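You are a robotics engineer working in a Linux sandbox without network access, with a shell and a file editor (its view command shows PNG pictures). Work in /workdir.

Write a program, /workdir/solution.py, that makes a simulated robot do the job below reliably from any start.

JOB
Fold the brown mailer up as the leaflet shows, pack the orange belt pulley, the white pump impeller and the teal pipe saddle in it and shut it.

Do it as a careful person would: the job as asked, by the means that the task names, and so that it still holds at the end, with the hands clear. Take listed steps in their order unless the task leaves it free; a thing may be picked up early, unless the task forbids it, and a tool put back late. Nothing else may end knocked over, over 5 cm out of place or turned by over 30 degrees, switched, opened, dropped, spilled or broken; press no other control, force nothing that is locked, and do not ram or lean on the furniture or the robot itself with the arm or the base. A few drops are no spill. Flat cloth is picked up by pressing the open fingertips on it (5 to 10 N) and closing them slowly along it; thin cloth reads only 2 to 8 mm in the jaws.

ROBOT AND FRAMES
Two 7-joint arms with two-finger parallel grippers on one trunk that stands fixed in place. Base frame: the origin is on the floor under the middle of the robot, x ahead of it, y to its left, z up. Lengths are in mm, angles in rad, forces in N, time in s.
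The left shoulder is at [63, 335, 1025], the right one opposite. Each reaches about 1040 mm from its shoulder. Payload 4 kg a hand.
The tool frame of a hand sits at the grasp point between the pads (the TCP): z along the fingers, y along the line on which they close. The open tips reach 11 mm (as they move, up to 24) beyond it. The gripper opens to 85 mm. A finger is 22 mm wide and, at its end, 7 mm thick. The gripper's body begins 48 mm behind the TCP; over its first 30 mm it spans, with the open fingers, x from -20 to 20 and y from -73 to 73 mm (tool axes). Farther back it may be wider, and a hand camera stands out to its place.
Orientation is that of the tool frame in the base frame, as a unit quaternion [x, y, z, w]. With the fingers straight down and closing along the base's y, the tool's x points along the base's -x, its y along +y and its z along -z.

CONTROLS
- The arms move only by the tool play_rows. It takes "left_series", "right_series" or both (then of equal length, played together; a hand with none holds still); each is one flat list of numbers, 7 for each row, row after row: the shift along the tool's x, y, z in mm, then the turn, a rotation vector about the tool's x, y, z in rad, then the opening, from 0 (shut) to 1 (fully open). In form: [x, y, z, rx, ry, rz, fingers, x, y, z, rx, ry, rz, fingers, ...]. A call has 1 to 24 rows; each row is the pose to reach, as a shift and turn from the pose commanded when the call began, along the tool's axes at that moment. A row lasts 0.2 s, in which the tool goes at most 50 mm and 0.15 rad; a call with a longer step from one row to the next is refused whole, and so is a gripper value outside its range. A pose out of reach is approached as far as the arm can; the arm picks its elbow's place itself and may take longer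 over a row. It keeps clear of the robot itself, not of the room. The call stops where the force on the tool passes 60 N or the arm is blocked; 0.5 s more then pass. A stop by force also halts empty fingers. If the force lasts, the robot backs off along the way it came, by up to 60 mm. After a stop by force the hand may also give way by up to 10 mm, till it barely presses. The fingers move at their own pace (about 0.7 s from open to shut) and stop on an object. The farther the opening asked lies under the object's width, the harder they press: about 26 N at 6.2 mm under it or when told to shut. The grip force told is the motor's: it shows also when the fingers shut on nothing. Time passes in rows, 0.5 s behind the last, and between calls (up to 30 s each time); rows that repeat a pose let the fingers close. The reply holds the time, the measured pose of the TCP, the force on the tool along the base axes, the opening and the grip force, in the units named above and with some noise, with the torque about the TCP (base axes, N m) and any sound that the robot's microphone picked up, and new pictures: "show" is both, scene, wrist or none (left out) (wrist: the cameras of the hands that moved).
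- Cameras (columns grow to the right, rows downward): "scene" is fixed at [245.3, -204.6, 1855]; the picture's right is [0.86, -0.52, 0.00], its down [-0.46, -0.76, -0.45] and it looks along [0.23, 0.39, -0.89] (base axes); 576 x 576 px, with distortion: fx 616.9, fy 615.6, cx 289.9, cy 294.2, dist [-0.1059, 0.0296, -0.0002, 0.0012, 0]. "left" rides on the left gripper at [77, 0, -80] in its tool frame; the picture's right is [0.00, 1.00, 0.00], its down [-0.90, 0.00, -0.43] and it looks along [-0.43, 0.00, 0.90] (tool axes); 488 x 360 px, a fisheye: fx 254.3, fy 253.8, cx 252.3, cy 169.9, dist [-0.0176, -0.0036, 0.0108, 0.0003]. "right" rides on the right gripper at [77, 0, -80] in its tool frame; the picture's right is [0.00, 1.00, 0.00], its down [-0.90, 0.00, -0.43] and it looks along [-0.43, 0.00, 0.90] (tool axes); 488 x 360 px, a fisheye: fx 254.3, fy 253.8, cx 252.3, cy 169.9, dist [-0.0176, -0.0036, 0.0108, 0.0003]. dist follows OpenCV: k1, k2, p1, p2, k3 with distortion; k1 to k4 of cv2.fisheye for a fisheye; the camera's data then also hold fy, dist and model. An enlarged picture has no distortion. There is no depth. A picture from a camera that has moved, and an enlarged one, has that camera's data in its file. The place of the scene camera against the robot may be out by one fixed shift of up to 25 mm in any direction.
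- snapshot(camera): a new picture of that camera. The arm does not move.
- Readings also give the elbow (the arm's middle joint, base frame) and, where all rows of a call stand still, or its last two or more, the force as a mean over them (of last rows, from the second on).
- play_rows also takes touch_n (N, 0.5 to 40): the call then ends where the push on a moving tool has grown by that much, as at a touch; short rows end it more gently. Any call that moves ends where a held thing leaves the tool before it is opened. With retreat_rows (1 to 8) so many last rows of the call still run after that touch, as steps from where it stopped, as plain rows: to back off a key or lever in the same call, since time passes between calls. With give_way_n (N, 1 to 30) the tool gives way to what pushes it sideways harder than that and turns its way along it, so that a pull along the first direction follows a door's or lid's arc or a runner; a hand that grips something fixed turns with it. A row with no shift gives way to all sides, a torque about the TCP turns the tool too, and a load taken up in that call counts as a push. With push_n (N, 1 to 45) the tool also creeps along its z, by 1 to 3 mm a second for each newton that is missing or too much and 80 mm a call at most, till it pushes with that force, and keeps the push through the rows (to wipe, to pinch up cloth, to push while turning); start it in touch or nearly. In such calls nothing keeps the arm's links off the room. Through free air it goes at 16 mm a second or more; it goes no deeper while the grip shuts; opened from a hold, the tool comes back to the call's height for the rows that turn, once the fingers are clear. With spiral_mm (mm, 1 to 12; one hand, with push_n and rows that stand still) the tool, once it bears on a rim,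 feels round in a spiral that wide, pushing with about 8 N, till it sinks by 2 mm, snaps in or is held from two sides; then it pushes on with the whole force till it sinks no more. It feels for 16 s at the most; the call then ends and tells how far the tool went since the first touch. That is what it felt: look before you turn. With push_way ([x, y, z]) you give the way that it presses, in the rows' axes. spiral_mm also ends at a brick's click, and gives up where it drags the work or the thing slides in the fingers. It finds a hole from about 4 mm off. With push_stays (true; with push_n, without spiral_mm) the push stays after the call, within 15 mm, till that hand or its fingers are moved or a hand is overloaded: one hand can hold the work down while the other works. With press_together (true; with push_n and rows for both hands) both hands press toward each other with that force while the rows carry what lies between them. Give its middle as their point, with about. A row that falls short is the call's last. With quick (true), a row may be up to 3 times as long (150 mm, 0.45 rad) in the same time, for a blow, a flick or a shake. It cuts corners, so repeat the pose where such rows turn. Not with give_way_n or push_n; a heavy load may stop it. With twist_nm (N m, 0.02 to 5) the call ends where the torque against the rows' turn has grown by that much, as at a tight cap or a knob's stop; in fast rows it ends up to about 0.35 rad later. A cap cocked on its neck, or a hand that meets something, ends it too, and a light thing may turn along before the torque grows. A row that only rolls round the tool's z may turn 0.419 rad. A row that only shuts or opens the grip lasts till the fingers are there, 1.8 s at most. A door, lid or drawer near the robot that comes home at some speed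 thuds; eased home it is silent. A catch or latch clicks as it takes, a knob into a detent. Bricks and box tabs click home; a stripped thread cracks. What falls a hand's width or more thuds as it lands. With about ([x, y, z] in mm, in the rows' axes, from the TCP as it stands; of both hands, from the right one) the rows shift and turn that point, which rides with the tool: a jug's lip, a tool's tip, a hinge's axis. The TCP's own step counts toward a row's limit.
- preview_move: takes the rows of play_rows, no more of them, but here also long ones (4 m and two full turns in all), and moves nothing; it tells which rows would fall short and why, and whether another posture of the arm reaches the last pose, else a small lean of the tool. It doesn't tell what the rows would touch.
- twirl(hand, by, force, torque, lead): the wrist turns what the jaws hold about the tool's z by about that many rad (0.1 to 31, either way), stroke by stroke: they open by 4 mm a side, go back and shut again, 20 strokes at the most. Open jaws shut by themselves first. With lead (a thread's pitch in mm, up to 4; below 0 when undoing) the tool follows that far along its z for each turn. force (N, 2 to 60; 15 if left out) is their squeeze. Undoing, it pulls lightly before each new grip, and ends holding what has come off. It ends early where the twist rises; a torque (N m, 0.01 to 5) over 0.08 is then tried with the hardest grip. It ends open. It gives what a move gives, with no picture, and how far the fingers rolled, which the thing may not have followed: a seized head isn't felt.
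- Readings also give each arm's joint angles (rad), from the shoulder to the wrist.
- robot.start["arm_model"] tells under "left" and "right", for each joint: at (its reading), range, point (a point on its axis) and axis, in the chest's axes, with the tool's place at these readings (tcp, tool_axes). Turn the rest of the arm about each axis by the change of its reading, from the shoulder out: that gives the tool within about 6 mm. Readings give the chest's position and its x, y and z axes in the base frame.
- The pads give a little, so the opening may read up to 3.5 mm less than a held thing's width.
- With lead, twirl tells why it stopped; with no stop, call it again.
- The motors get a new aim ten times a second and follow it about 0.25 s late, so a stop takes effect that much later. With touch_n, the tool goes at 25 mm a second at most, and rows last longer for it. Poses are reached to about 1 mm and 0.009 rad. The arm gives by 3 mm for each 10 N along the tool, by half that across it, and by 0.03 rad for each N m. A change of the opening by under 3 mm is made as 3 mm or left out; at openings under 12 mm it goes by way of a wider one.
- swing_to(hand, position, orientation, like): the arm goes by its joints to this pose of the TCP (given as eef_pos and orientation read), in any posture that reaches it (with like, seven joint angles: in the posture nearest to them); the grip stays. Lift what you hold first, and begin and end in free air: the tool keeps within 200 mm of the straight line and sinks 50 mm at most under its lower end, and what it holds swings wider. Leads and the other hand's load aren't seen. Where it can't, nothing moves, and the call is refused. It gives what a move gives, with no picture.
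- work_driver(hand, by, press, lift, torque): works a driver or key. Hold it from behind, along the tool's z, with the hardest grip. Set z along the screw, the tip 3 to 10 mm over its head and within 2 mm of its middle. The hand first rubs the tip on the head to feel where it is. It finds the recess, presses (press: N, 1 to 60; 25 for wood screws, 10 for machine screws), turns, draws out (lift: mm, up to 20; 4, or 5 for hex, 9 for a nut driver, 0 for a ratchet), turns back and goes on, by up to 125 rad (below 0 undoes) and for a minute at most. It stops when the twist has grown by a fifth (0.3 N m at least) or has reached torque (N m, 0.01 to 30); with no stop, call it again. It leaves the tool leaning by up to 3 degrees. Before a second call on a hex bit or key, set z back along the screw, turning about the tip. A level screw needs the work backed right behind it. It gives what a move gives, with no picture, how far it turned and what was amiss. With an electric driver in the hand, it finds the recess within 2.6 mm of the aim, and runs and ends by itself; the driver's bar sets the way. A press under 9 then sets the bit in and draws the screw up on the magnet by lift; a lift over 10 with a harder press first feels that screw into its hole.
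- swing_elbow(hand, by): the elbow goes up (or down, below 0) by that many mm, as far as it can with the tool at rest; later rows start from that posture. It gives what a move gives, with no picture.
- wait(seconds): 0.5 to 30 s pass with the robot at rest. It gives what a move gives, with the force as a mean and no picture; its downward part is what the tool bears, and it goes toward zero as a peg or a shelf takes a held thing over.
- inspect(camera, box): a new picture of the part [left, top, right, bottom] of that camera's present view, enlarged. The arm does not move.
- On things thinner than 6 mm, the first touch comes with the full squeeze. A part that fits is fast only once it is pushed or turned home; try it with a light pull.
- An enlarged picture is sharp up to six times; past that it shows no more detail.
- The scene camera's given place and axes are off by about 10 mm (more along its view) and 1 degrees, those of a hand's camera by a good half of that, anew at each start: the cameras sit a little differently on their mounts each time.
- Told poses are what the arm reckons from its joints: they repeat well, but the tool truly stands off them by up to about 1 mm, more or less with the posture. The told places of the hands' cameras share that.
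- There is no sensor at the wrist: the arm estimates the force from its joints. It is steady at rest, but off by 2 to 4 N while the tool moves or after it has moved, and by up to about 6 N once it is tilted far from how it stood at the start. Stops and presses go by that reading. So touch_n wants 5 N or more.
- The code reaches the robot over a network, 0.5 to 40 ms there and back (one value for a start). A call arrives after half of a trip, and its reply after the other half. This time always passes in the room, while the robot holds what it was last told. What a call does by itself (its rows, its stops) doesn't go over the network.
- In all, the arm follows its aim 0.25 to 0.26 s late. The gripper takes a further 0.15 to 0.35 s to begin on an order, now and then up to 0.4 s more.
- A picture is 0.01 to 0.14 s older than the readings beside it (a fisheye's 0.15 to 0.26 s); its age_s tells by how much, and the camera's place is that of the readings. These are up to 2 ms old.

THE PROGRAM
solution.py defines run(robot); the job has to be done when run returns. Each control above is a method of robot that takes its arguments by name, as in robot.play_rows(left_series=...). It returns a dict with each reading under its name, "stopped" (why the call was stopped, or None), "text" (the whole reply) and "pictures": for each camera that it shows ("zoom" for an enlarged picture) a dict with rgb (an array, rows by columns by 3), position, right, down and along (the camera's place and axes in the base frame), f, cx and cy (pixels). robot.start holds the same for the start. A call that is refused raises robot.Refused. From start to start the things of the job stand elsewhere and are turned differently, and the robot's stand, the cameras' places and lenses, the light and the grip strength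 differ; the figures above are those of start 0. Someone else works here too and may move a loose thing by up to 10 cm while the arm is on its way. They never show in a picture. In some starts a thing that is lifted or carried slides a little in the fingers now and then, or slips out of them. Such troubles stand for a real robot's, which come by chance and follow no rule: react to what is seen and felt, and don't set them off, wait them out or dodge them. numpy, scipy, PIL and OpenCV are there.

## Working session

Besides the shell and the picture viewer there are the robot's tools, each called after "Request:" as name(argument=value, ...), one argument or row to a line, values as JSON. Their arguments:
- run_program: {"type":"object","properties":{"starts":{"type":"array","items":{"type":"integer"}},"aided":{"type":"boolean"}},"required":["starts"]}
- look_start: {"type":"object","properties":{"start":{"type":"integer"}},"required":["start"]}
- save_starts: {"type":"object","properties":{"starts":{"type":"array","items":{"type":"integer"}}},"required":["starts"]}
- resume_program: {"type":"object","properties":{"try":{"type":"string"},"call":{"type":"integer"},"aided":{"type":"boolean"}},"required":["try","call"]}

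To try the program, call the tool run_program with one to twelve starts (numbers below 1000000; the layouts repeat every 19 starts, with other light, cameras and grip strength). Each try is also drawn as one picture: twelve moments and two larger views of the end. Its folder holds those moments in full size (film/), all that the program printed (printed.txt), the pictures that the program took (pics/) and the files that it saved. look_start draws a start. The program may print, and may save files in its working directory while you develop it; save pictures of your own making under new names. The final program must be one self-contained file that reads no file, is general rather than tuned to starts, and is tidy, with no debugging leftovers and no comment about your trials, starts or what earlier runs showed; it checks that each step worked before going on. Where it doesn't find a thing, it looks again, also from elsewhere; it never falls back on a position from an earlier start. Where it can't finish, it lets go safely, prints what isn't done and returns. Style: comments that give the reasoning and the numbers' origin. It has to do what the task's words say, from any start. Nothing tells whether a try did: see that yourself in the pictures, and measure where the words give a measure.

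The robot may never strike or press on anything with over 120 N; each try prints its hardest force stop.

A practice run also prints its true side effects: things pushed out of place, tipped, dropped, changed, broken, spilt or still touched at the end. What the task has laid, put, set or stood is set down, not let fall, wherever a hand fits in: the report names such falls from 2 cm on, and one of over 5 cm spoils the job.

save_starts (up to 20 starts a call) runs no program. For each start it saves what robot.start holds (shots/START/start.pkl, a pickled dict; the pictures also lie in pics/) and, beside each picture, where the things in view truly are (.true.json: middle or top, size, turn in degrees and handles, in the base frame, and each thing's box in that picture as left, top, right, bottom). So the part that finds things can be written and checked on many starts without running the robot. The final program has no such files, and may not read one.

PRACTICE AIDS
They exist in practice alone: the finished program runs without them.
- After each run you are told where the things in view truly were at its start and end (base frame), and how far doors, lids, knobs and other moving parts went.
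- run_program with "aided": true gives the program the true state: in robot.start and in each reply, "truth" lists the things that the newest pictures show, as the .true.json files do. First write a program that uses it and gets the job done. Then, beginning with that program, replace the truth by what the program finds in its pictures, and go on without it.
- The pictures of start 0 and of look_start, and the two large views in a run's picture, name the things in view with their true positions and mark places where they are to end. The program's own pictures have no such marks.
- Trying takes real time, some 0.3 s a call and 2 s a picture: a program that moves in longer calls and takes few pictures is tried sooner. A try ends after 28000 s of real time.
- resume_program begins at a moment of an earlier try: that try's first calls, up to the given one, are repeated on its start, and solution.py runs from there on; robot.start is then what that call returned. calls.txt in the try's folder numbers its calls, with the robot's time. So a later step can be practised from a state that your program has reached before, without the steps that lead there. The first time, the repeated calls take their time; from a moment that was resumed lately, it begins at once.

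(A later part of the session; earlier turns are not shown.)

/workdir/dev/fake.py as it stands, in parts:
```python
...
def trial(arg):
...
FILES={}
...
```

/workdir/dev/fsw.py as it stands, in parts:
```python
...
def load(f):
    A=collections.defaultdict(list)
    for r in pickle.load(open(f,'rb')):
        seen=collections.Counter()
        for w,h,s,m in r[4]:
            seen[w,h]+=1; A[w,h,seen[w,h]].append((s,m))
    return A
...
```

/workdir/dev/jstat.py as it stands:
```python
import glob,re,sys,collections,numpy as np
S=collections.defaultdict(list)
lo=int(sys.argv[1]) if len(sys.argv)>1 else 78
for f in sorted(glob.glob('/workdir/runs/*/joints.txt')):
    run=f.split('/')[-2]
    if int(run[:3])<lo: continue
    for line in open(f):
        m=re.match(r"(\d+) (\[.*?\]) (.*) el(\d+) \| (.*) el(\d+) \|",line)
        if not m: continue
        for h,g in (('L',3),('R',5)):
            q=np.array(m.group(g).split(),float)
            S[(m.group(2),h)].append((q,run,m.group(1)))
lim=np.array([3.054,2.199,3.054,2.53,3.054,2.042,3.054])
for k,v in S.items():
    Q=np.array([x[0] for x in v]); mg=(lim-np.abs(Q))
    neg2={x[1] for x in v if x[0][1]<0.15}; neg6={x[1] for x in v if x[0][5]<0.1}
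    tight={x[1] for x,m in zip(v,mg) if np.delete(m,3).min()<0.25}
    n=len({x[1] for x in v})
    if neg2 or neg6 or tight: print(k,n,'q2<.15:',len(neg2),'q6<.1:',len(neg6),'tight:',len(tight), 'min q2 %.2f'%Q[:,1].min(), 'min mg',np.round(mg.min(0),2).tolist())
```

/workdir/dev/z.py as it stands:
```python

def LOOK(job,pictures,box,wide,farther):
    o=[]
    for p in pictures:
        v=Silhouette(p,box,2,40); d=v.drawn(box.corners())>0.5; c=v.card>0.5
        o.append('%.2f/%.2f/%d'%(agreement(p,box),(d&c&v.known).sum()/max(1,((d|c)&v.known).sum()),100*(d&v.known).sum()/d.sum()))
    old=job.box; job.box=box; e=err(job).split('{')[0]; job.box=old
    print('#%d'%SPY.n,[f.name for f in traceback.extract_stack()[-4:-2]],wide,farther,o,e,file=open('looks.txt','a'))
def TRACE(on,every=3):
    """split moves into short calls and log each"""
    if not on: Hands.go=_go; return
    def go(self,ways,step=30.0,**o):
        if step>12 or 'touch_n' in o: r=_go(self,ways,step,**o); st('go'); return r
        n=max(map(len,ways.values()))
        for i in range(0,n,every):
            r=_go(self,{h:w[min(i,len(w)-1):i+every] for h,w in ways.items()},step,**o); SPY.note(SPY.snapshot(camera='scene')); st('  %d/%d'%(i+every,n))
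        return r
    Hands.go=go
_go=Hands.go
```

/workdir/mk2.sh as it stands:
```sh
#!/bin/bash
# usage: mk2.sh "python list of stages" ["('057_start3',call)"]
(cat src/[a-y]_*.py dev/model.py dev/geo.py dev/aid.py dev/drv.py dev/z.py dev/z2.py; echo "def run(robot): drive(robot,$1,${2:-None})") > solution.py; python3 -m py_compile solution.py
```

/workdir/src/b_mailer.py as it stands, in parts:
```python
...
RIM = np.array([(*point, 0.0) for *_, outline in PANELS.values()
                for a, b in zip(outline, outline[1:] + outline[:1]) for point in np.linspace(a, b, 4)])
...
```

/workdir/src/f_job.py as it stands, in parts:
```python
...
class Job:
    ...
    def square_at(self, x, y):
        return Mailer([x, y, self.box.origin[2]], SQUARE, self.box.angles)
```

```bash
cd /workdir; ./mk2.sh ALL; python3 - <<'E'
import glob,pickle
for f in sorted(glob.glob('/workdir/runs/07[5-9]*/state_41.pkl')):
    S=pickle.load(open(f,'rb')); print(int(f.split('start')[1].split('/')[0])%19,round(S['edge']),end='; ')
E
```

```text
7 363; 8 214; 9 265; 0 314; 1 215; 2 364; 2 363; 3 313; 5 314; 6 314; 11 266; 13 315; 2 363; 13 315; 5 316; 6 313; 7 365; 11 264; 12 262; 14 314; 15 313; 16 317; 17 214; 18 266; 
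```

Request:
run_program(
  starts=[745196,901754,131,116],
  aided=true,
)

```text
start 745196: the program ran to its end; ended at 867 s after 399 calls; force stops 0; side effects: none; picture: runs/113_start745196/film.png
truly, at the start (base frame, mm): brown mailer middle [432.0, 213.0, 741.0], turned -121.0 degrees; orange belt pulley middle [469.0, -156.0, 752.0], turned -101.0 degrees; brown mailer inside top [435.0, 211.0, 743.0], turned -121.0 degrees; white pump impeller middle [538.0, -169.0, 752.0], turned -101.0 degrees; teal pipe saddle middle [606.0, -183.0, 752.0], turned -101.0 degrees; grey order tray middle [538.0, -169.0, 744.0], turned -101.0 degrees; brown mailer left back ear middle [560.0, 261.0, 741.0], turned to 0.0 degrees (shut 90.0, open 0.0); brown mailer back wall middle [505.0, 168.0, 741.0], turned to -0.0 degrees (shut 90.0, open 0.0); brown mailer left outer wall middle [496.0, 318.0, 741.0], turned to -0.0 degrees (shut 90.0, open 0.0); brown mailer left wall top middle [515.0, 350.0, 741.0], turned to -0.0 degrees (shut 90.0, open 0.0); brown mailer left front ear middle [416.0, 349.0, 741.0], turned to -0.0 degrees (shut 90.0, open 0.0); brown mailer front wall middle [359.0, 258.0, 741.0], turned to 0.0 degrees (shut 90.0, open 0.0); brown mailer left lid wing middle [629.0, 212.0, 741.0], turned to 0.0 degrees (shut 90.0, open 0.0); brown mailer left inner wall middle [534.0, 381.0, 741.0], turned to -0.0 degrees (shut 90.0, open 0.0); brown mailer lid middle [576.0, 125.0, 741.0], turned to -0.0 degrees (shut 90.0, open 0.0); brown mailer right back ear middle [447.0, 78.0, 741.0], turned to 0.0 degrees (shut 90.0, open 0.0)
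truly, at the end (base frame, mm): brown mailer middle [484.0, 110.0, 741.0], turned -92.0 degrees; orange belt pulley middle [497.0, 69.0, 751.0], turned -79.0 degrees; brown mailer inside top [488.0, 110.0, 743.0], turned -92.0 degrees; teal pipe saddle middle [455.0, 112.0, 751.0], turned 89.0 degrees; grey order tray middle [538.0, -169.0, 744.0], turned -101.0 degrees; brown mailer right wall top middle [481.0, 25.0, 809.0], turned to 90.4 degrees (shut 90.0, open 0.0); brown mailer left wall top middle [486.0, 196.0, 809.0], turned to 92.9 degrees (shut 90.0, open 0.0); brown mailer right outer wall middle [481.0, 22.0, 776.0], turned to 89.6 degrees (shut 90.0, open 0.0); brown mailer left outer wall middle [486.0, 199.0, 776.0], turned to 89.6 degrees (shut 90.0, open 0.0); brown mailer right lid wing middle [483.0, 33.0, 782.0], turned to 89.1 degrees (shut 90.0, open 0.0); brown mailer right front ear middle [452.0, 26.0, 774.0], turned to 89.4 degrees (shut 90.0, open 0.0); brown mailer right inner wall middle [481.0, 29.0, 776.0], turned to 89.0 degrees (shut 90.0, open 0.0); brown mailer left lid wing middle [488.0, 187.0, 782.0], turned to 89.7 degrees (shut 90.0, open 0.0); brown mailer left inner wall middle [486.0, 192.0, 776.0], turned to 86.5 degrees (shut 90.0, open 0.0); blue cloth middle [713.0, 665.0, 763.0], its own corners [[637.0, 689.0, 741.0], [644.0, 576.0, 747.0], [791.0, 699.0, 741.0], [698.0, 727.0, 758.0]], 21% lying open
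truly, parts that move: brown mailer left back ear turns from 90 (shut) to 0 (open) degrees: 0 at the start, -47.9 to 152.5 on the way, 89.5 at the end; brown mailer back wall turns from 90 (shut) to 0 (open) degrees: -0 at the start, -0.2 to 153.5 on the way, 91.1 at the end; brown mailer left outer wall turns from 90 (shut) to 0 (open) degrees: -0 at the start, -0 to 90.4 on the way, 89.6 at the end; brown mailer left wall top turns from 90 (shut) to 0 (open) degrees: -0 at the start, -0 to 99 on the way, 92.9 at the end; brown mailer left front ear turns from 90 (shut) to 0 (open) degrees: -0 at the start, -0 to 159.8 on the way, 89.6 at the end; brown mailer front wall turns from 90 (shut) to 0 (open) degrees: 0 at the start, -16.6 to 91.8 on the way, 89.3 at the end; brown mailer left lid wing turns from 90 (shut) to 0 (open) degrees: 0 at the start, 0 to 153.3 on the way, 89.7 at the end; brown mailer left inner wall turns from 90 (shut) to 0 (open) degrees: -0 at the start, -0 to 109.7 on the way, 86.5 at the end
The mailer is folded, packed and shut.

start 901754: the program ran to its end; ended at 845 s after 392 calls; force stops 0; side effects: none; picture: runs/113_start901754/film.png
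truly, at the start (base frame, mm): brown mailer middle [416.0, 256.0, 741.0], turned -104.0 degrees; orange belt pulley middle [597.0, -94.0, 752.0], turned -150.0 degrees; brown mailer inside top [420.0, 255.0, 743.0], turned -104.0 degrees; white pump impeller middle [632.0, -155.0, 752.0], turned -150.0 degrees; teal pipe saddle middle [667.0, -215.0, 752.0], turned -150.0 degrees; brown mailer back wall middle [499.0, 235.0, 741.0], turned to -0.0 degrees (shut 90.0, open 0.0); grey order tray middle [632.0, -155.0, 744.0], turned -150.0 degrees; brown mailer left back ear middle [524.0, 340.0, 741.0], turned to 0.0 degrees (shut 90.0, open 0.0); brown mailer left outer wall middle [446.0, 375.0, 741.0], turned to -0.0 degrees (shut 90.0, open 0.0); brown mailer lid middle [580.0, 215.0, 741.0], turned to -0.0 degrees (shut 90.0, open 0.0); brown mailer left wall top middle [455.0, 411.0, 741.0], turned to -0.0 degrees (shut 90.0, open 0.0); brown mailer front wall middle [333.0, 277.0, 741.0], turned to -0.0 degrees (shut 90.0, open 0.0); brown mailer left lid wing middle [605.0, 314.0, 741.0], turned to 0.0 degrees (shut 90.0, open 0.0); brown mailer left front ear middle [361.0, 381.0, 741.0], turned to -0.0 degrees (shut 90.0, open 0.0); brown mailer right back ear middle [471.0, 131.0, 741.0], turned to 0.0 degrees (shut 90.0, open 0.0); brown mailer right outer wall middle [386.0, 138.0, 741.0], turned to -0.0 degrees (shut 90.0, open 0.0)
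truly, at the end (base frame, mm): brown mailer middle [484.0, 109.0, 741.0], turned -91.0 degrees; orange belt pulley middle [497.0, 66.0, 751.0], turned -35.0 degrees; brown mailer inside top [488.0, 109.0, 743.0], turned -91.0 degrees; teal pipe saddle middle [465.0, 108.0, 751.0], turned -90.0 degrees; grey order tray middle [632.0, -155.0, 744.0], turned -150.0 degrees; brown mailer right wall top middle [483.0, 24.0, 810.0], turned to 89.9 degrees (shut 90.0, open 0.0); brown mailer left wall top middle [485.0, 194.0, 809.0], turned to 93.2 degrees (shut 90.0, open 0.0); brown mailer left outer wall middle [485.0, 198.0, 776.0], turned to 89.6 degrees (shut 90.0, open 0.0); brown mailer right lid wing middle [485.0, 32.0, 782.0], turned to 89.1 degrees (shut 90.0, open 0.0); brown mailer right front ear middle [453.0, 24.0, 774.0], turned to 89.4 degrees (shut 90.0, open 0.0); brown mailer left lid wing middle [486.0, 186.0, 782.0], turned to 89.1 degrees (shut 90.0, open 0.0); brown mailer right inner wall middle [483.0, 28.0, 776.0], turned to 89.5 degrees (shut 90.0, open 0.0); blue cloth middle [714.0, 665.0, 763.0], its own corners [[637.0, 688.0, 741.0], [644.0, 576.0, 747.0], [791.0, 699.0, 741.0], [698.0, 726.0, 758.0]], 21% lying open
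truly, parts that move: brown mailer back wall turns from 90 (shut) to 0 (open) degrees: -0 at the start, -0.2 to 152.9 on the way, 91.1 at the end; brown mailer left back ear turns from 90 (shut) to 0 (open) degrees: 0 at the start, -45.7 to 154.4 on the way, 89.5 at the end; brown mailer left outer wall turns from 90 (shut) to 0 (open) degrees: -0 at the start, -0 to 90.3 on the way, 89.6 at the end; brown mailer lid turns from 90 (shut) to 0 (open) degrees: -0 at the start, -28.8 to 91.5 on the way, 91.4 at the end; brown mailer left wall top turns from 90 (shut) to 0 (open) degrees: -0 at the start, -0 to 98.7 on the way, 93.2 at the end; brown mailer front wall turns from 90 (shut) to 0 (open) degrees: -0 at the start, -17.1 to 90.5 on the way, 89.3 at the end; brown mailer left lid wing turns from 90 (shut) to 0 (open) degrees: 0 at the start, 0 to 151.8 on the way, 89.1 at the end; brown mailer left front ear turns from 90 (shut) to 0 (open) degrees: -0 at the start, -0 to 159.8 on the way, 89.7 at the end
The mailer is folded, packed and shut.

start 131: the program ran to its end; ended at 859 s after 393 calls; force stops 0; side effects: none; picture: runs/113_start131/film.png
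truly, at the start (base frame, mm): brown mailer middle [423.0, 126.0, 741.0], turned -130.0 degrees; orange belt pulley middle [446.0, -186.0, 752.0], turned -90.0 degrees; brown mailer inside top [426.0, 124.0, 743.0], turned -130.0 degrees; white pump impeller middle [516.0, -186.0, 752.0], turned -90.0 degrees; teal pipe saddle middle [585.0, -185.0, 752.0], turned -90.0 degrees; brown mailer front wall middle [357.0, 181.0, 741.0], turned to 0.0 degrees (shut 90.0, open 0.0); brown mailer left front ear middle [427.0, 263.0, 741.0], turned to -0.0 degrees (shut 90.0, open 0.0); brown mailer left outer wall middle [501.0, 220.0, 741.0], turned to -0.0 degrees (shut 90.0, open 0.0); grey order tray middle [516.0, -186.0, 744.0], turned -90.0 degrees; brown mailer back wall middle [489.0, 71.0, 741.0], turned to -0.0 degrees (shut 90.0, open 0.0); brown mailer left wall top middle [525.0, 249.0, 741.0], turned to -0.0 degrees (shut 90.0, open 0.0); brown mailer left back ear middle [556.0, 155.0, 741.0], turned to 0.0 degrees (shut 90.0, open 0.0); brown mailer right front ear middle [289.0, 97.0, 741.0], turned to -0.0 degrees (shut 90.0, open 0.0); brown mailer left inner wall middle [548.0, 277.0, 741.0], turned to -0.0 degrees (shut 90.0, open 0.0); brown mailer right outer wall middle [344.0, 32.0, 741.0], turned to -0.0 degrees (shut 90.0, open 0.0); brown mailer right back ear middle [419.0, -10.0, 741.0], turned to 0.0 degrees (shut 90.0, open 0.0)
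truly, at the end (base frame, mm): brown mailer middle [483.0, 108.0, 741.0], turned -91.0 degrees; orange belt pulley middle [496.0, 67.0, 751.0], turned -66.0 degrees; brown mailer inside top [487.0, 108.0, 743.0], turned -91.0 degrees; teal pipe saddle middle [457.0, 109.0, 751.0], turned 89.0 degrees; grey order tray middle [516.0, -186.0, 744.0], turned -90.0 degrees; blue cloth middle [613.0, 615.0, 763.0], its own corners [[537.0, 639.0, 741.0], [544.0, 526.0, 747.0], [691.0, 649.0, 741.0], [598.0, 677.0, 758.0]], 21% lying open; brown mailer right wall top middle [482.0, 23.0, 809.0], turned to 90.9 degrees (shut 90.0, open 0.0); brown mailer left wall top middle [484.0, 193.0, 809.0], turned to 93.1 degrees (shut 90.0, open 0.0); brown mailer right outer wall middle [482.0, 19.0, 776.0], turned to 89.6 degrees (shut 90.0, open 0.0); brown mailer left outer wall middle [485.0, 196.0, 776.0], turned to 89.6 degrees (shut 90.0, open 0.0); brown mailer right lid wing middle [484.0, 30.0, 782.0], turned to 89.1 degrees (shut 90.0, open 0.0); brown mailer right inner wall middle [482.0, 26.0, 776.0], turned to 88.5 degrees (shut 90.0, open 0.0); brown mailer left lid wing middle [486.0, 184.0, 782.0], turned to 90.6 degrees (shut 90.0, open 0.0); brown mailer left inner wall middle [484.0, 189.0, 776.0], turned to 86.3 degrees (shut 90.0, open 0.0)
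truly, parts that move: brown mailer front wall turns from 90 (shut) to 0 (open) degrees: 0 at the start, -17.2 to 90.7 on the way, 89.3 at the end; brown mailer left front ear turns from 90 (shut) to 0 (open) degrees: -0 at the start, -0 to 155.3 on the way, 89.4 at the end; brown mailer left outer wall turns from 90 (shut) to 0 (open) degrees: -0 at the start, -0 to 90.4 on the way, 89.6 at the end; brown mailer back wall turns from 90 (shut) to 0 (open) degrees: -0 at the start, -0 to 153.6 on the way, 91.1 at the end; brown mailer left wall top turns from 90 (shut) to 0 (open) degrees: -0 at the start, -0 to 99.2 on the way, 93.1 at the end; brown mailer left back ear turns from 90 (shut) to 0 (open) degrees: 0 at the start, -48.3 to 157.1 on the way, 89.5 at the end; brown mailer right front ear turns from 90 (shut) to 0 (open) degrees: -0 at the start, -0 to 159.8 on the way, 89.4 at the end; brown mailer left inner wall turns from 90 (shut) to 0 (open) degrees: -0 at the start, -0 to 110.4 on the way, 86.3 at the end
The mailer is folded, packed and shut.

start 116: the program ran to its end; ended at 867 s after 406 calls; force stops 0; side effects: none; picture: runs/113_start116/film.png
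truly, at the start (base frame, mm): brown mailer middle [477.0, 189.0, 741.0], turned -72.0 degrees; orange belt pulley middle [555.0, -273.0, 752.0], turned -44.0 degrees; brown mailer inside top [481.0, 190.0, 743.0], turned -72.0 degrees; white pump impeller middle [604.0, -223.0, 752.0], turned -44.0 degrees; teal pipe saddle middle [652.0, -173.0, 752.0], turned -44.0 degrees; grey order tray middle [604.0, -223.0, 744.0], turned -44.0 degrees; brown mailer right inner wall middle [539.0, 3.0, 741.0], turned to -0.0 degrees (shut 90.0, open 0.0); brown mailer back wall middle [558.0, 216.0, 741.0], turned to -0.0 degrees (shut 90.0, open 0.0); brown mailer left outer wall middle [439.0, 305.0, 741.0], turned to -0.0 degrees (shut 90.0, open 0.0); brown mailer left back ear middle [523.0, 318.0, 741.0], turned to 0.0 degrees (shut 90.0, open 0.0); brown mailer left wall top middle [427.0, 341.0, 741.0], turned to -0.0 degrees (shut 90.0, open 0.0); brown mailer front wall middle [396.0, 162.0, 741.0], turned to 0.0 degrees (shut 90.0, open 0.0); brown mailer right wall top middle [528.0, 37.0, 741.0], turned to -0.0 degrees (shut 90.0, open 0.0); brown mailer left front ear middle [363.0, 265.0, 741.0], turned to -0.0 degrees (shut 90.0, open 0.0); brown mailer lid middle [638.0, 242.0, 741.0], turned to -0.0 degrees (shut 90.0, open 0.0); brown mailer left inner wall middle [415.0, 375.0, 741.0], turned to -0.0 degrees (shut 90.0, open 0.0)
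truly, at the end (base frame, mm): brown mailer middle [483.0, 110.0, 741.0], turned -91.0 degrees; orange belt pulley middle [494.0, 69.0, 751.0], turned 7.0 degrees; brown mailer inside top [487.0, 110.0, 743.0], turned -91.0 degrees; teal pipe saddle middle [454.0, 111.0, 751.0], turned 90.0 degrees; grey order tray middle [604.0, -223.0, 744.0], turned -44.0 degrees; brown mailer right wall top middle [482.0, 25.0, 809.0], turned to 90.9 degrees (shut 90.0, open 0.0); brown mailer left wall top middle [484.0, 195.0, 809.0], turned to 93.6 degrees (shut 90.0, open 0.0); brown mailer right outer wall middle [482.0, 22.0, 776.0], turned to 89.6 degrees (shut 90.0, open 0.0); brown mailer left outer wall middle [484.0, 199.0, 776.0], turned to 89.6 degrees (shut 90.0, open 0.0); brown mailer right lid wing middle [484.0, 33.0, 782.0], turned to 89.1 degrees (shut 90.0, open 0.0); brown mailer right front ear middle [453.0, 26.0, 774.0], turned to 89.5 degrees (shut 90.0, open 0.0); brown mailer left lid wing middle [486.0, 187.0, 782.0], turned to 90.0 degrees (shut 90.0, open 0.0); brown mailer right inner wall middle [482.0, 29.0, 776.0], turned to 88.5 degrees (shut 90.0, open 0.0); brown mailer left inner wall middle [484.0, 192.0, 776.0], turned to 85.8 degrees (shut 90.0, open 0.0); blue cloth middle [763.0, 615.0, 763.0], its own corners [[687.0, 639.0, 741.0], [694.0, 526.0, 747.0], [841.0, 649.0, 741.0], [748.0, 677.0, 758.0]], 21% lying open
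truly, parts that move: brown mailer right inner wall turns from 90 (shut) to 0 (open) degrees: -0 at the start, -0 to 109.3 on the way, 88.5 at the end; brown mailer back wall turns from 90 (shut) to 0 (open) degrees: -0 at the start, -1.3 to 154.3 on the way, 91.1 at the end; brown mailer left outer wall turns from 90 (shut) to 0 (open) degrees: -0 at the start, -0 to 90.3 on the way, 89.6 at the end; brown mailer left back ear turns from 90 (shut) to 0 (open) degrees: 0 at the start, -50.7 to 156.4 on the way, 89.5 at the end; brown mailer left wall top turns from 90 (shut) to 0 (open) degrees: -0 at the start, -0 to 98.7 on the way, 93.6 at the end; brown mailer front wall turns from 90 (shut) to 0 (open) degrees: 0 at the start, -16.7 to 90.9 on the way, 89.3 at the end; brown mailer right wall top turns from 90 (shut) to 0 (open) degrees: -0 at the start, -0 to 96.5 on the way, 90.9 at the end; brown mailer left front ear turns from 90 (shut) to 0 (open) degrees: -0 at the start, -0 to 157.7 on the way, 89.4 at the end
The mailer is folded, packed and shut.
```

```bash
cd /workdir; python3 dev/jstat.py 113 | cut -c1-200; for d in runs/113_*; do echo $d; grep -E "^   #" $d/log.txt | grep -v "heard: click" | cut -c1-160; grep "== " $d/log.txt | sed -E 's/^(#[0-9]+) == ([a-z_]+( [a-z]+)?) .*\| (hh.*)/\2:\4/' | tr '\n' ';' | cut -c1-1500; echo; done
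```

```text
("['__init__']", 'L') 4 q2<.15: 0 q6<.1: 0 tight: 1 min q2 0.33 min mg [2.43, 1.65, 1.84, 1.0, 2.54, 0.5, 0.23]
("['survey']", 'L') 4 q2<.15: 0 q6<.1: 0 tight: 1 min q2 0.33 min mg [0.92, 1.65, 0.9, 0.6, 2.54, 0.5, 0.23]
("['photo', 'photo']", 'L') 4 q2<.15: 0 q6<.1: 4 tight: 0 min q2 0.31 min mg [0.92, 1.35, 0.91, 0.19, 2.15, 0.55, 0.33]
("['photo', 'photo']", 'R') 4 q2<.15: 0 q6<.1: 0 tight: 1 min q2 0.29 min mg [1.49, 1.02, 0.9, 0.38, 1.2, 0.39, 0.13]
("['ready', 'retire']", 'L') 4 q2<.15: 0 q6<.1: 4 tight: 0 min q2 0.34 min mg [1.8, 1.47, 1.82, 0.19, 2.15, 0.54, 0.33]
("['ready', 'retire']", 'R') 4 q2<.15: 0 q6<.1: 0 tight: 1 min q2 0.28 min mg [2.24, 1.02, 1.41, 0.69, 1.66, 0.38, 0.13]
("['peek', 'ready']", 'L') 4 q2<.15: 0 q6<.1: 4 tight: 4 min q2 0.52 min mg [1.79, 1.35, 1.98, 0.19, 2.15, 0.15, 0.33]
("['peek', 'ready']", 'R') 4 q2<.15: 0 q6<.1: 0 tight: 1 min q2 0.29 min mg [2.09, 1.02, 1.16, 0.69, 1.66, 0.39, 0.13]
("['fold_all_ears', 'fold_ears']", 'R') 4 q2<.15: 0 q6<.1: 4 tight: 0 min q2 0.98 min mg [2.53, 0.81, 1.87, 0.25, 1.88, 1.15, 2.84]
("['fold_side', 'curl_side']", 'R') 4 q2<.15: 0 q6<.1: 1 tight: 0 min q2 0.77 min mg [2.24, 0.65, 1.69, 0.49, 1.46, 1.03, 0.66]
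("['fold_side', 'lock_side']", 'L') 4 q2<.15: 0 q6<.1: 0 tight: 4 min q2 0.31 min mg [1.99, 1.26, 2.01, 0.26, 2.11, 0.64, 0.21]
("['take_side', 'peek']", 'L') 4 q2<.15: 0 q6<.1: 4 tight: 0 min q2 0.50 min mg [2.37, 1.49, 2.39, 0.19, 2.15, 0.68, 0.33]
("['take_side', 'peek']", 'R') 4 q2<.15: 0 q6<.1: 0 tight: 1 min q2 0.29 min mg [2.38, 1.07, 1.41, 0.71, 2.22, 0.39, 0.13]
("['fold_sides', 'make_room_for_packing']", 'L') 4 q2<.15: 0 q6<.1: 0 tight: 4 min q2 0.15 min mg [1.64, 1.85, 1.59, 0.42, 2.58, 1.21, 0.03]
("['fold_flaps', 'retire']", 'R') 4 q2<.15: 0 q6<.1: 0 tight: 1 min q2 0.29 min mg [2.38, 1.4, 1.4, 0.98, 2.25, 0.39, 0.13]
("['fold_flaps', 'take_side']", 'L') 4 q2<.15: 0 q6<.1: 4 tight: 2 min q2 0.41 min mg [2.1, 1.67, 2.47, 0.16, 2.15, 1.86, 0.2]
("['fold_flaps', 'take_side']", 'R') 4 q2<.15: 0 q6<.1: 0 tight: 1 min q2 0.29 min mg [2.38, 1.34, 1.41, 0.68, 1.66, 0.39, 0.13]
("['bend_tuck', 'peek']", 'L') 4 q2<.15: 0 q6<.1: 4 tight: 0 min q2 0.52 min mg [2.47, 1.68, 2.9, 0.19, 2.15, 1.87, 0.33]
("['fold_flaps', 'bend_tuck']", 'L') 4 q2<.15: 0 q6<.1: 4 tight: 0 min q2 0.52 min mg [2.46, 1.68, 2.9, 0.19, 2.15, 1.87, 0.33]
("['bend_tuck', 'until_folded']", 'L') 4 q2<.15: 0 q6<.1: 4 tight: 0 min q2 0.52 min mg [2.47, 1.68, 2.9, 0.19, 2.15, 1.87, 0.33]
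("['fold_wing', 'peek']", 'L') 4 q2<.15: 0 q6<.1: 4 tight: 0 min q2 0.52 min mg [2.24, 1.57, 2.35, 0.19, 2.15, 0.88, 0.33]
("['fold_flaps', 'fold_wing']", 'L') 4 q2<.15: 0 q6<.1: 4 tight: 0 min q2 0.52 min mg [2.14, 0.95, 2.11, 0.19, 2.14, 0.51, 0.33]
("['fold_flaps', 'fold_wing']", 'R') 4 q2<.15: 0 q6<.1: 4 tight: 0 min q2 0.85 min mg [2.39, 0.82, 1.85, 0.58, 1.66, 0.98, 1.93]
("['fold_wing', 'until_folded']", 'L') 4 q2<.15: 0 q6<.1: 4 tight: 0 min q2 0.52 min mg [2.24, 1.57, 2.33, 0.19, 2.15, 0.89, 0.33]
("['fold_flaps', 'let_go']", 'L') 4 q2<.15: 0 q6<.1: 4 tight: 3 min q2 0.37 min mg [1.41, 1.67, 1.64, 0.16, 2.15, 1.68, 0.21]
runs/113_start116
   #395 stopped in row 4 (right hand): the held thing left the tool; the commanded pose is now the measured one
survey:hh222 q0.50l6 el1292 sw24,24;take_front_wall:hh53 q0.46r6 el1187 sw24,42;fold_back_wall:hh265 q0.59r4 el1247 sw37,46;make_room_for_sides:hh266 q0.69l6 el1247 sw45,46;overbend_back_wall:hh247 q0.46l6 el1095 sw43,45;fold_ears left:hh1000000000 q9.00 el1000000000 sw42,40;hand_over left:hh30 q0.34l4 el1261 sw43,24;fold_ears right:hh1000000000 q9.00 el1000000000 sw40,24;nudge_back_wall right:hh140 q0.34l4 el1103 sw57,24;fold_side right:hh80 q0.34l4 el1303 sw42,23;take_side right:hh72 q0.34l4 el1216 sw35,23;let_go left:hh77 q0.34l4 el1287 sw35,14;fold_side left:hh77 q0.23l7 el1290 sw34,-20;make_room_for_packing:hh81 q0.18l7 el1290 sw43,-33;pack orange:hh1000000000 q9.00 el1000000000 sw42,-33;pack white:hh1000000000 q9.00 el1000000000 sw41,-33;pack teal:hh1000000000 q9.00 el1000000000 sw41,-33;retire right:hh670 q0.46r7 el1393 sw30,-33;take_side left:hh361 q0.16l4 el1386 sw30,-2;back_to_bench:hh1000000000 q9.00 el1000000000 sw30,-2;bend_tuck:hh1000000000 q9.00 el1000000000 sw21,-2;fold_wing right:hh1000000000 q9.00 el1000000000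 sw27,-2;take_side right:hh32 q0.19l4 el1212 sw32,-2;let_go left:hh31 q0.16l4 el1306 sw32,-34;fold_wing left:hh1000000000 q9.00 el1000000000 sw32,24;press_left_wall:hh113 q0.48l6 el1305 sw32,16;let_go right:hh113 q0.53r6 el1305 sw44,16;shut_lid:hh267 q0.72r4 el1405 sw1,13;retire right:hh436 q0.69r6 el1404 sw-3,13;retire left:hh631 q0.67l6 el1422 sw-3,8;

runs/113_start131
   #382 stopped in row 24 (right hand): the held thing left the tool; the commanded pose is now the measured one
survey:hh188 q0.49r6 el1327 sw24,24;take_front_wall:hh51 q0.27l4 el1223 sw46,35;fold_back_wall:hh266 q0.57r4 el1199 sw54,41;make_room_for_sides:hh252 q0.73l6 el1194 sw61,41;overbend_back_wall:hh248 q0.43l6 el1091 sw58,46;fold_ears left:hh1000000000 q9.00 el1000000000 sw58,40;hand_over left:hh32 q0.34l4 el1205 sw61,24;fold_ears right:hh1000000000 q9.00 el1000000000 sw40,24;nudge_back_wall right:hh142 q0.34l4 el1104 sw58,24;fold_side right:hh80 q0.34l4 el1309 sw39,24;take_side right:hh74 q0.34l4 el1215 sw35,24;let_go left:hh79 q0.34l4 el1285 sw35,15;fold_side left:hh77 q0.21l7 el1288 sw34,-18;make_room_for_packing:hh81 q0.15l7 el1288 sw44,-32;pack orange:hh1000000000 q9.00 el1000000000 sw42,-32;pack white:hh1000000000 q9.00 el1000000000 sw37,-32;pack teal:hh1000000000 q9.00 el1000000000 sw65,-32;retire right:hh680 q0.40r6 el1322 sw63,-32;take_side left:hh362 q0.17l4 el1323 sw62,-2;back_to_bench:hh1000000000 q9.00 el1000000000 sw62,-2;bend_tuck:hh1000000000 q9.00 el1000000000 sw21,-2;fold_wing right:hh1000000000 q9.00 el1000000000 sw27,-2;take_side right:hh34 q0.19l4 el1210 sw32,-2;let_go left:hh34 q0.17l4 el1303 sw32,-35;fold_wing left:hh1000000000 q9.00 el1000000000 sw32,25;press_left_wall:hh115 q0.48l6 el1303 sw32,16;let_go right:hh114 q0.54r6 el1303 sw43,16;shut_lid:hh267 q0.73r4 el1404 sw2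,13;retire right:hh434 q0.70r6 el1404 sw-3,13;retire left:hh629 q0.67l6 el1422 sw-3,7;

runs/113_start745196
survey:hh185 q0.23l7 el1307 sw23,24;take_front_wall:hh52 q0.39r4 el1204 sw42,32;fold_back_wall:hh266 q0.64r4 el1205 sw52,36;make_room_for_sides:hh239 q0.72l6 el1190 sw60,36;overbend_back_wall:hh246 q0.33l6 el1080 sw57,45;fold_ears left:hh1000000000 q9.00 el1000000000 sw57,40;hand_over left:hh31 q0.36l4 el1202 sw57,23;fold_ears right:hh1000000000 q9.00 el1000000000 sw28,23;nudge_back_wall right:hh143 q0.36l4 el1140 sw45,23;fold_side right:hh79 q0.36l4 el1331 sw18,22;take_side right:hh71 q0.36l4 el1289 sw21,22;let_go left:hh77 q0.36l4 el1299 sw21,15;fold_side left:hh79 q0.25l7 el1300 sw21,-13;make_room_for_packing:hh83 q0.03l7 el1300 sw19,-27;pack orange:hh1000000000 q9.00 el1000000000 sw39,-27;pack white:hh1000000000 q9.00 el1000000000 sw36,-27;pack teal:hh1000000000 q9.00 el1000000000 sw64,-27;retire right:hh721 q0.40r6 el1322 sw63,-27;take_side left:hh360 q0.17l4 el1322 sw63,-2;back_to_bench:hh1000000000 q9.00 el1000000000 sw63,-2;bend_tuck:hh1000000000 q9.00 el1000000000 sw20,-2;fold_wing right:hh1000000000 q9.00 el1000000000 sw27,-2;take_side right:hh30 q0.19l4 el1210 sw33,-2;let_go left:hh30 q0.17l4 el1302 sw33,-34;fold_wing left:hh1000000000 q9.00 el1000000000 sw33,24;press_left_wall:hh114 q0.47l6 el1302 sw33,16;let_go right:hh114 q0.53r6 el1302 sw43,16;shut_lid:hh264 q0.69r4 el1403 sw1,14;retire right:hh433 q0.69r6 el1403 sw-3,14;retire left:hh630 q0.65l6 el1421 sw-3,8;

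runs/113_start901754
survey:hh194 q0.41l4 el1283 sw27,23;take_front_wall:hh51 q0.38r4 el1221 sw41,35;fold_back_wall:hh265 q0.62r4 el1207 sw52,38;make_room_for_sides:hh272 q0.72l6 el1205 sw59,38;overbend_back_wall:hh247 q0.48l6 el1098 sw55,46;fold_ears left:hh1000000000 q9.00 el1000000000 sw55,40;hand_over left:hh31 q0.32l4 el1219 sw59,24;fold_ears right:hh1000000000 q9.00 el1000000000 sw40,24;nudge_back_wall right:hh142 q0.32l4 el1107 sw58,24;fold_side right:hh80 q0.32l4 el1313 sw38,24;take_side right:hh73 q0.32l4 el1216 sw35,24;let_go left:hh77 q0.32l4 el1287 sw35,14;fold_side left:hh74 q0.22l7 el1289 sw34,-21;make_room_for_packing:hh78 q0.18l7 el1289 sw43,-34;pack orange:hh1000000000 q9.00 el1000000000 sw51,-34;pack white:hh1000000000 q9.00 el1000000000 sw8,-34;pack teal:hh1000000000 q9.00 el1000000000 sw14,-34;retire right:hh676 q0.14r7 el1393 sw6,-34;take_side left:hh361 q0.14r7 el1385 sw6,-3;back_to_bench:hh1000000000 q9.00 el1000000000 sw6,-3;bend_tuck:hh1000000000 q9.00 el1000000000 sw22,-3;fold_wing right:hh1000000000 q9.00 el1000000000 sw26,-3;take_side right:hh32 q0.19l4 el1207 sw32,-3;let_go left:hh31 q0.17l4 el1306 sw32,-35;fold_wing left:hh1000000000 q9.00 el1000000000 sw32,24;press_left_wall:hh114 q0.49l6 el1305 sw32,16;let_go right:hh114 q0.53r6 el1305 sw43,16;shut_lid:hh268 q0.73r4 el1404 sw1,14;retire right:hh437 q0.70r6 el1404 sw-3,14;retire left:hh632 q0.66l6 el1422 sw-3,8;
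```

```bash
cd /workdir && cat > dev/fake2.py <<'E'
exec(open('/workdir/dev/fake.py').read().split("if __name__=='__main__':")[0])
_fp=Job.find_place
FORCE={}; GOT=[]
def find_place(s,places,poses,points=RIM):
    who=sys._getframe(1).f_code.co_name
    if who in FORCE: return s.square_at(*FORCE[who])
    b=_fp(s,places,poses,points); GOT.append((who,b.origin[:2].round().tolist())); return b
Job.find_place=find_place
def one(a):
    FORCE.clear(); FORCE.update(a[1]); GOT.clear(); r=trial((FILES[a[0]],1))
    bad={k:v for k,v in r[3].items() if 'SHORT' in k[0] or v[7]<0.05 or v[8]<110}
    return a,r[2],{k:(round(v[7],2),round(v[8])) for k,v in bad.items()},dict(GOT)
if __name__=='__main__':
    import multiprocessing as mp
    if sys.argv[1]=='where':
        for a,why,bad,got in mp.Pool(2).map(one,[(k,{}) for k in FILES],1): print(a[0],list(got.values()),why,bad)
    else:
        jobs=[(14,{'make_room_for_sides':(x,y),'make_room_for_packing':(x+25,min(y,250))}) for x in (405,450,495) for y in range(60,341,40)]
        for a,why,bad,got in mp.Pool(2).map(one,jobs,1): print(list(a[1].values()),why[:160],bad)
E
python3 dev/fake2.py where | cut -c1-250; python3 dev/fake2.py grid | cut -c1-330
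```

```text
0 [[320.0, 179.0], [450.0, 230.0], [480.0, 110.0]]  {}
1 [[330.0, 159.0], [450.0, 160.0], [480.0, 110.0]]  {}
2 [[354.0, 139.0], [450.0, 160.0], [480.0, 110.0]]  {}
3 [[318.0, 199.0], [450.0, 240.0], [480.0, 120.0]]  {}
4 [[330.0, 157.0], [450.0, 160.0], [480.0, 110.0]]  {}
7 [[355.0, 139.0], [450.0, 160.0], [480.0, 110.0]]  {}
8 [[330.0, 159.0], [450.0, 160.0], [480.0, 110.0]]  {}
9 [[300.0, 279.0], [405.0, 330.0], [480.0, 160.0]]  {}
5 [[321.0, 179.0], [450.0, 230.0], [480.0, 110.0]]  {}
6 [[333.0, 159.0], [450.0, 160.0], [480.0, 110.0]]  {}
11 [[330.0, 159.0], [450.0, 160.0], [480.0, 110.0]]  {}
13 [[334.0, 159.0], [450.0, 160.0], [480.0, 110.0]]  {}
12 [[330.0, 159.0], [450.0, 160.0], [480.0, 110.0]]  {}
14 [[339.0, 159.0], [450.0, 160.0], [480.0, 110.0]]  {}
15 [[333.0, 159.0], [450.0, 160.0], [480.0, 110.0]]  {}
16 [[319.0, 179.0], [450.0, 210.0], [480.0, 110.0]]  {}
17 [[330.0, 159.0], [450.0, 170.0], [480.0, 110.0]]  {}
18 [[330.0, 159.0], [450.0, 160.0], [480.0, 110.0]]  {}
orange belt pulley: right hand out of reach row 2 [1.12 1.34 0.09 0.05 0.18 1.88 2.1 ]
orange belt pulley: right hand out of reach row 2 [1.12 1.32 0.08 0.09 0.18 1.85 2.09]
orange belt pulley: right hand out of reach row 2 [ 1.18  1.28  0.75  0.21 -0.46  1.81  2.13]
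orange belt pulley: right hand out of reach row 3 [ 1.26  1.4   1.79  0.19 -1.36  1.93  2.25]
orange belt pulley: right hand out of reach row 3 [ 1.19  1.34  0.66  0.12 -0.28  1.85  2.19]
orange belt pulley: right hand out of reach row 3 [ 1.2   1.33  0.51  0.16 -0.12  1.83  2.21]
orange belt pulley: right hand out of reach row 1 [ 1.13  1.33  1.77  0.19 -1.54  1.85  2.27]
orange belt pulley: right hand out of reach row 2 [1.06 1.34 0.17 0.05 0.1  1.81 2.15]
orange belt pulley: right hand out of reach row 1 [ 1.11  1.33  1.8   0.17 -1.57  1.85  2.23]
orange belt pulley: right hand out of reach row 2 [ 1.13  1.36  1.92  0.11 -1.61  1.88  2.25]
orange belt pulley: right hand out of reach row 2 [ 1.05  1.35 -0.55  0.05  0.82  1.81  2.21]
orange belt pulley: right hand out of reach row 2 [ 1.06  1.34 -0.17  0.05  0.45  1.82  2.24]
orange belt pulley: right hand out of reach row 3 [1.02 1.35 0.24 0.11 0.15 1.84 2.24]
orange belt pulley: right hand out of reach row 3 [1.02 1.35 0.3  0.12 0.09 1.84 2.24]
orange belt pulley: right hand out of reach row 3 [1.01 1.34 0.16 0.13 0.22 1.83 2.21]
orange belt pulley: right hand out of reach row 2 [1.12 1.34 0.09 0.05 0.18 1.88 2.1 ]
orange belt pulley: right hand out of reach row 2 [1.12 1.32 0.08 0.09 0.18 1.85 2.09]
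orange belt pulley: right hand out of reach row 2 [ 1.18  1.28  0.75  0.21 -0.46  1.81  2.13]
orange belt pulley: right hand out of reach row 3 [ 1.26  1.4   1.79  0.19 -1.36  1.93  2.25]
orange belt pulley: right hand out of reach row 3 [ 1.19  1.34  0.66  0.12 -0.28  1.85  2.19]
orange belt pulley: right hand out of reach row 3 [ 1.2   1.33  0.51  0.16 -0.12  1.83  2.21]
orange belt pulley: right hand out of reach row 3 [ 1.19  1.4   1.79  0.18 -1.37  1.92  2.26]
orange belt pulley: right hand out of reach row 3 [ 1.19  1.4   1.77  0.2  -1.34  1.92  2.27]
orange belt pulley: right hand out of reach row 3 [ 1.11  1.33  0.56  0.11 -0.18  1.83  2.16]
orange belt pulley: right hand out of reach row 3 [ 1.1   1.34  0.46  0.1  -0.07  1.84  2.23]
orange belt pulley: right hand out of reach row 3 [1.11 1.33 0.23 0.16 0.16 1.82 2.22]
orange belt pulley: right hand out of reach row 1 [ 1.13  1.33  1.77  0.19 -1.54  1.85  2.27]
orange belt pulley: right hand out of reach row 2 [1.06 1.34 0.17 0.05 0.1  1.81 2.15]
orange belt pulley: right hand out of reach row 1 [ 1.11  1.33  1.8   0.17 -1.57  1.85  2.23]
orange belt pulley: right hand out of reach row 2 [ 1.13  1.36  1.92  0.11 -1.61  1.88  2.25]
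orange belt pulley: right hand out of reach row 2 [ 1.05  1.35 -0.55  0.05  0.82  1.81  2.21]
orange belt pulley: right hand out of reach row 2 [ 1.06  1.34 -0.17  0.05  0.45  1.82  2.24]
orange belt pulley: right hand out of reach row 2 [ 1.08  1.36  1.83  0.15 -1.51  1.86  2.3 ]
orange belt pulley: right hand out of reach row 2 [ 1.09  1.36  1.78  0.19 -1.45  1.85  2.32]
orange belt pulley: right hand out of reach row 1 [0.95 1.28 0.07 0.12 0.1  1.75 2.21]
orange belt pulley: right hand out of reach row 2 [ 1.1   1.36  1.77  0.2  -1.44  1.84  2.38]
orange belt pulley: right hand out of reach row 2 [ 1.03  1.36  2.4   0.03 -2.11  1.87  2.29]
orange belt pulley: right hand out of reach row 2 [ 0.99  1.34 -0.07  0.06  0.36  1.8   2.32]
[(405, 60), (430, 60)]  {}
[(405, 100), (430, 100)]  {('let_go/retire', 'l'): (np.float64(-0.35), 203), ('fold_wing/peek/ready', 'l'): (np.float64(-0.35), 470)}
[(405, 140), (430, 140)]  {('let_go/retire', 'l'): (np.float64(-0.34), 246), ('fold_wing/peek/ready', 'l'): (np.float64(-0.34), 467), ('shut_lid', 'r'): (np.float64(0.28), 98)}
[(405, 180), (430, 180)] left hand out of reach row 7 [ 1.25  0.15  1.08  2.48 -0.37  0.21 -2.93] @take_side {('take_side SHORT', 'l'): (np.float64(0.06), 283)}
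[(405, 220), (430, 220)] left hand out of reach row 7 [ 0.09  0.08  0.02  2.51 -0.1   0.14 -3.04] @take_side {('make_room_for_packing/retire', 'l'): (np.float64(-0.48), 299), ('take_side/peek/ready', 'l'): (np.float64(-0.51), 524), ('take_side SHORT', 'l'): (np.float64(0.06), 345)}
[(405, 260), (430, 250)] the orange belt pulley was lost again and again @contents {('make_room_for_packing', 'l'): (np.float64(0.02), 339), ('make_room_for_packing/retire', 'l'): (np.float64(0.02), 340), ('put SHORT', 'r'): (np.float64(0.56), 209), ('empty_hand SHORT', 'r'): (np.float64(1.24), 196), ('ready/retire', 'r'): (np.f
[(405, 300), (430, 250)] the orange belt pulley was lost again and again @contents {('make_room_for_packing', 'l'): (np.float64(0.04), 349), ('make_room_for_packing/retire', 'l'): (np.float64(0.04), 349), ('put SHORT', 'r'): (np.float64(0.56), 209), ('empty_hand SHORT', 'r'): (np.float64(1.24), 196), ('ready/retire', 'r'): (np.f
[(405, 340), (430, 250)] left hand out of reach row 2 [-1.18  0.91 -0.55  0.76 -0.13  2.04 -2.47] @fold_side/curl_side/peek {('fold_side/curl_side/peek SHORT', 'l'): (np.float64(0.57), 557)}
[(450, 60), (475, 60)]  {}
[(450, 100), (475, 100)]  {}
[(450, 140), (475, 140)]  {}
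[(450, 180), (475, 180)]  {}
[(450, 220), (475, 220)] right hand out of reach row 10 [ 0.94  1.13  0.73  0.2  -0.69  1.82 -2.23] @shut_lid {('put SHORT', 'r'): (np.float64(0.58), 232), ('empty_hand SHORT', 'r'): (np.float64(1.24), 221), ('ready/retire', 'r'): (np.float64(0.34), 104), ('shut_lid SHORT', 'r'): (np.float64(0.6), 292)}
[(450, 260), (475, 250)] the orange belt pulley was lost again and again @contents {('put SHORT', 'r'): (np.float64(0.62), 248), ('empty_hand SHORT', 'r'): (np.float64(1.23), 236), ('ready/retire', 'r'): (np.float64(0.34), 83), ('aim_at/sightings SHORT', 'r'): (np.float64(0.37), 318)}
[(450, 300), (475, 250)] the orange belt pulley was lost again and again @contents {('put SHORT', 'r'): (np.float64(0.62), 248), ('empty_hand SHORT', 'r'): (np.float64(1.23), 236), ('ready/retire', 'r'): (np.float64(0.34), 83), ('aim_at/sightings SHORT', 'r'): (np.float64(0.37), 318)}
[(450, 340), (475, 250)] left hand out of reach row 1 [-1.14  0.96 -0.58  0.58 -0.14  2.04  0.6 ] @overbend_back_wall/peek/ready {('overbend_back_wall/peek/ready SHORT', 'l'): (np.float64(0.72), 605)}
[(495, 60), (520, 60)] right hand out of reach row 1 [ 0.18  1.02 -0.46  0.27  0.04  2.04 -0.98] @aim_at {('aim_at SHORT', 'r'): (np.float64(0.96), 463)}
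[(495, 100), (520, 100)]  {}
[(495, 140), (520, 140)]  {}
[(495, 180), (520, 180)] right hand out of reach row 10 [ 0.81  1.16  0.98  0.14 -0.93  1.88 -2.27] @shut_lid {('put SHORT', 'r'): (np.float64(0.61), 271), ('empty_hand SHORT', 'r'): (np.float64(1.25), 251), ('shut_lid SHORT', 'r'): (np.float64(0.56), 314)}
[(495, 220), (520, 220)] the orange belt pulley was lost again and again @contents {('put SHORT', 'r'): (np.float64(0.65), 262), ('empty_hand SHORT', 'r'): (np.float64(1.23), 254), ('ready/retire', 'r'): (np.float64(0.32), 71), ('aim_at/sightings SHORT', 'r'): (np.float64(0.37), 327)}
[(495, 260), (520, 250)] left hand out of reach row 7 [-0.6   1.59 -0.99  0.28  0.27  1.99  0.24] @overbend_back_wall {('overbend_back_wall SHORT', 'l'): (np.float64(0.89), 653)}
[(495, 300), (520, 250)] left hand out of reach row 7 [-0.62  1.56 -0.51  0.14 -0.13  2.01  0.37] @overbend_back_wall {('overbend_back_wall SHORT', 'l'): (np.float64(0.92), 662)}
[(495, 340), (520, 250)] left hand out of reach row 1 [-1.12  0.98 -0.58  0.51 -0.16  2.04  0.57] @overbend_back_wall/peek/ready {('overbend_back_wall/peek/ready SHORT', 'l'): (np.float64(0.75), 613)}
```

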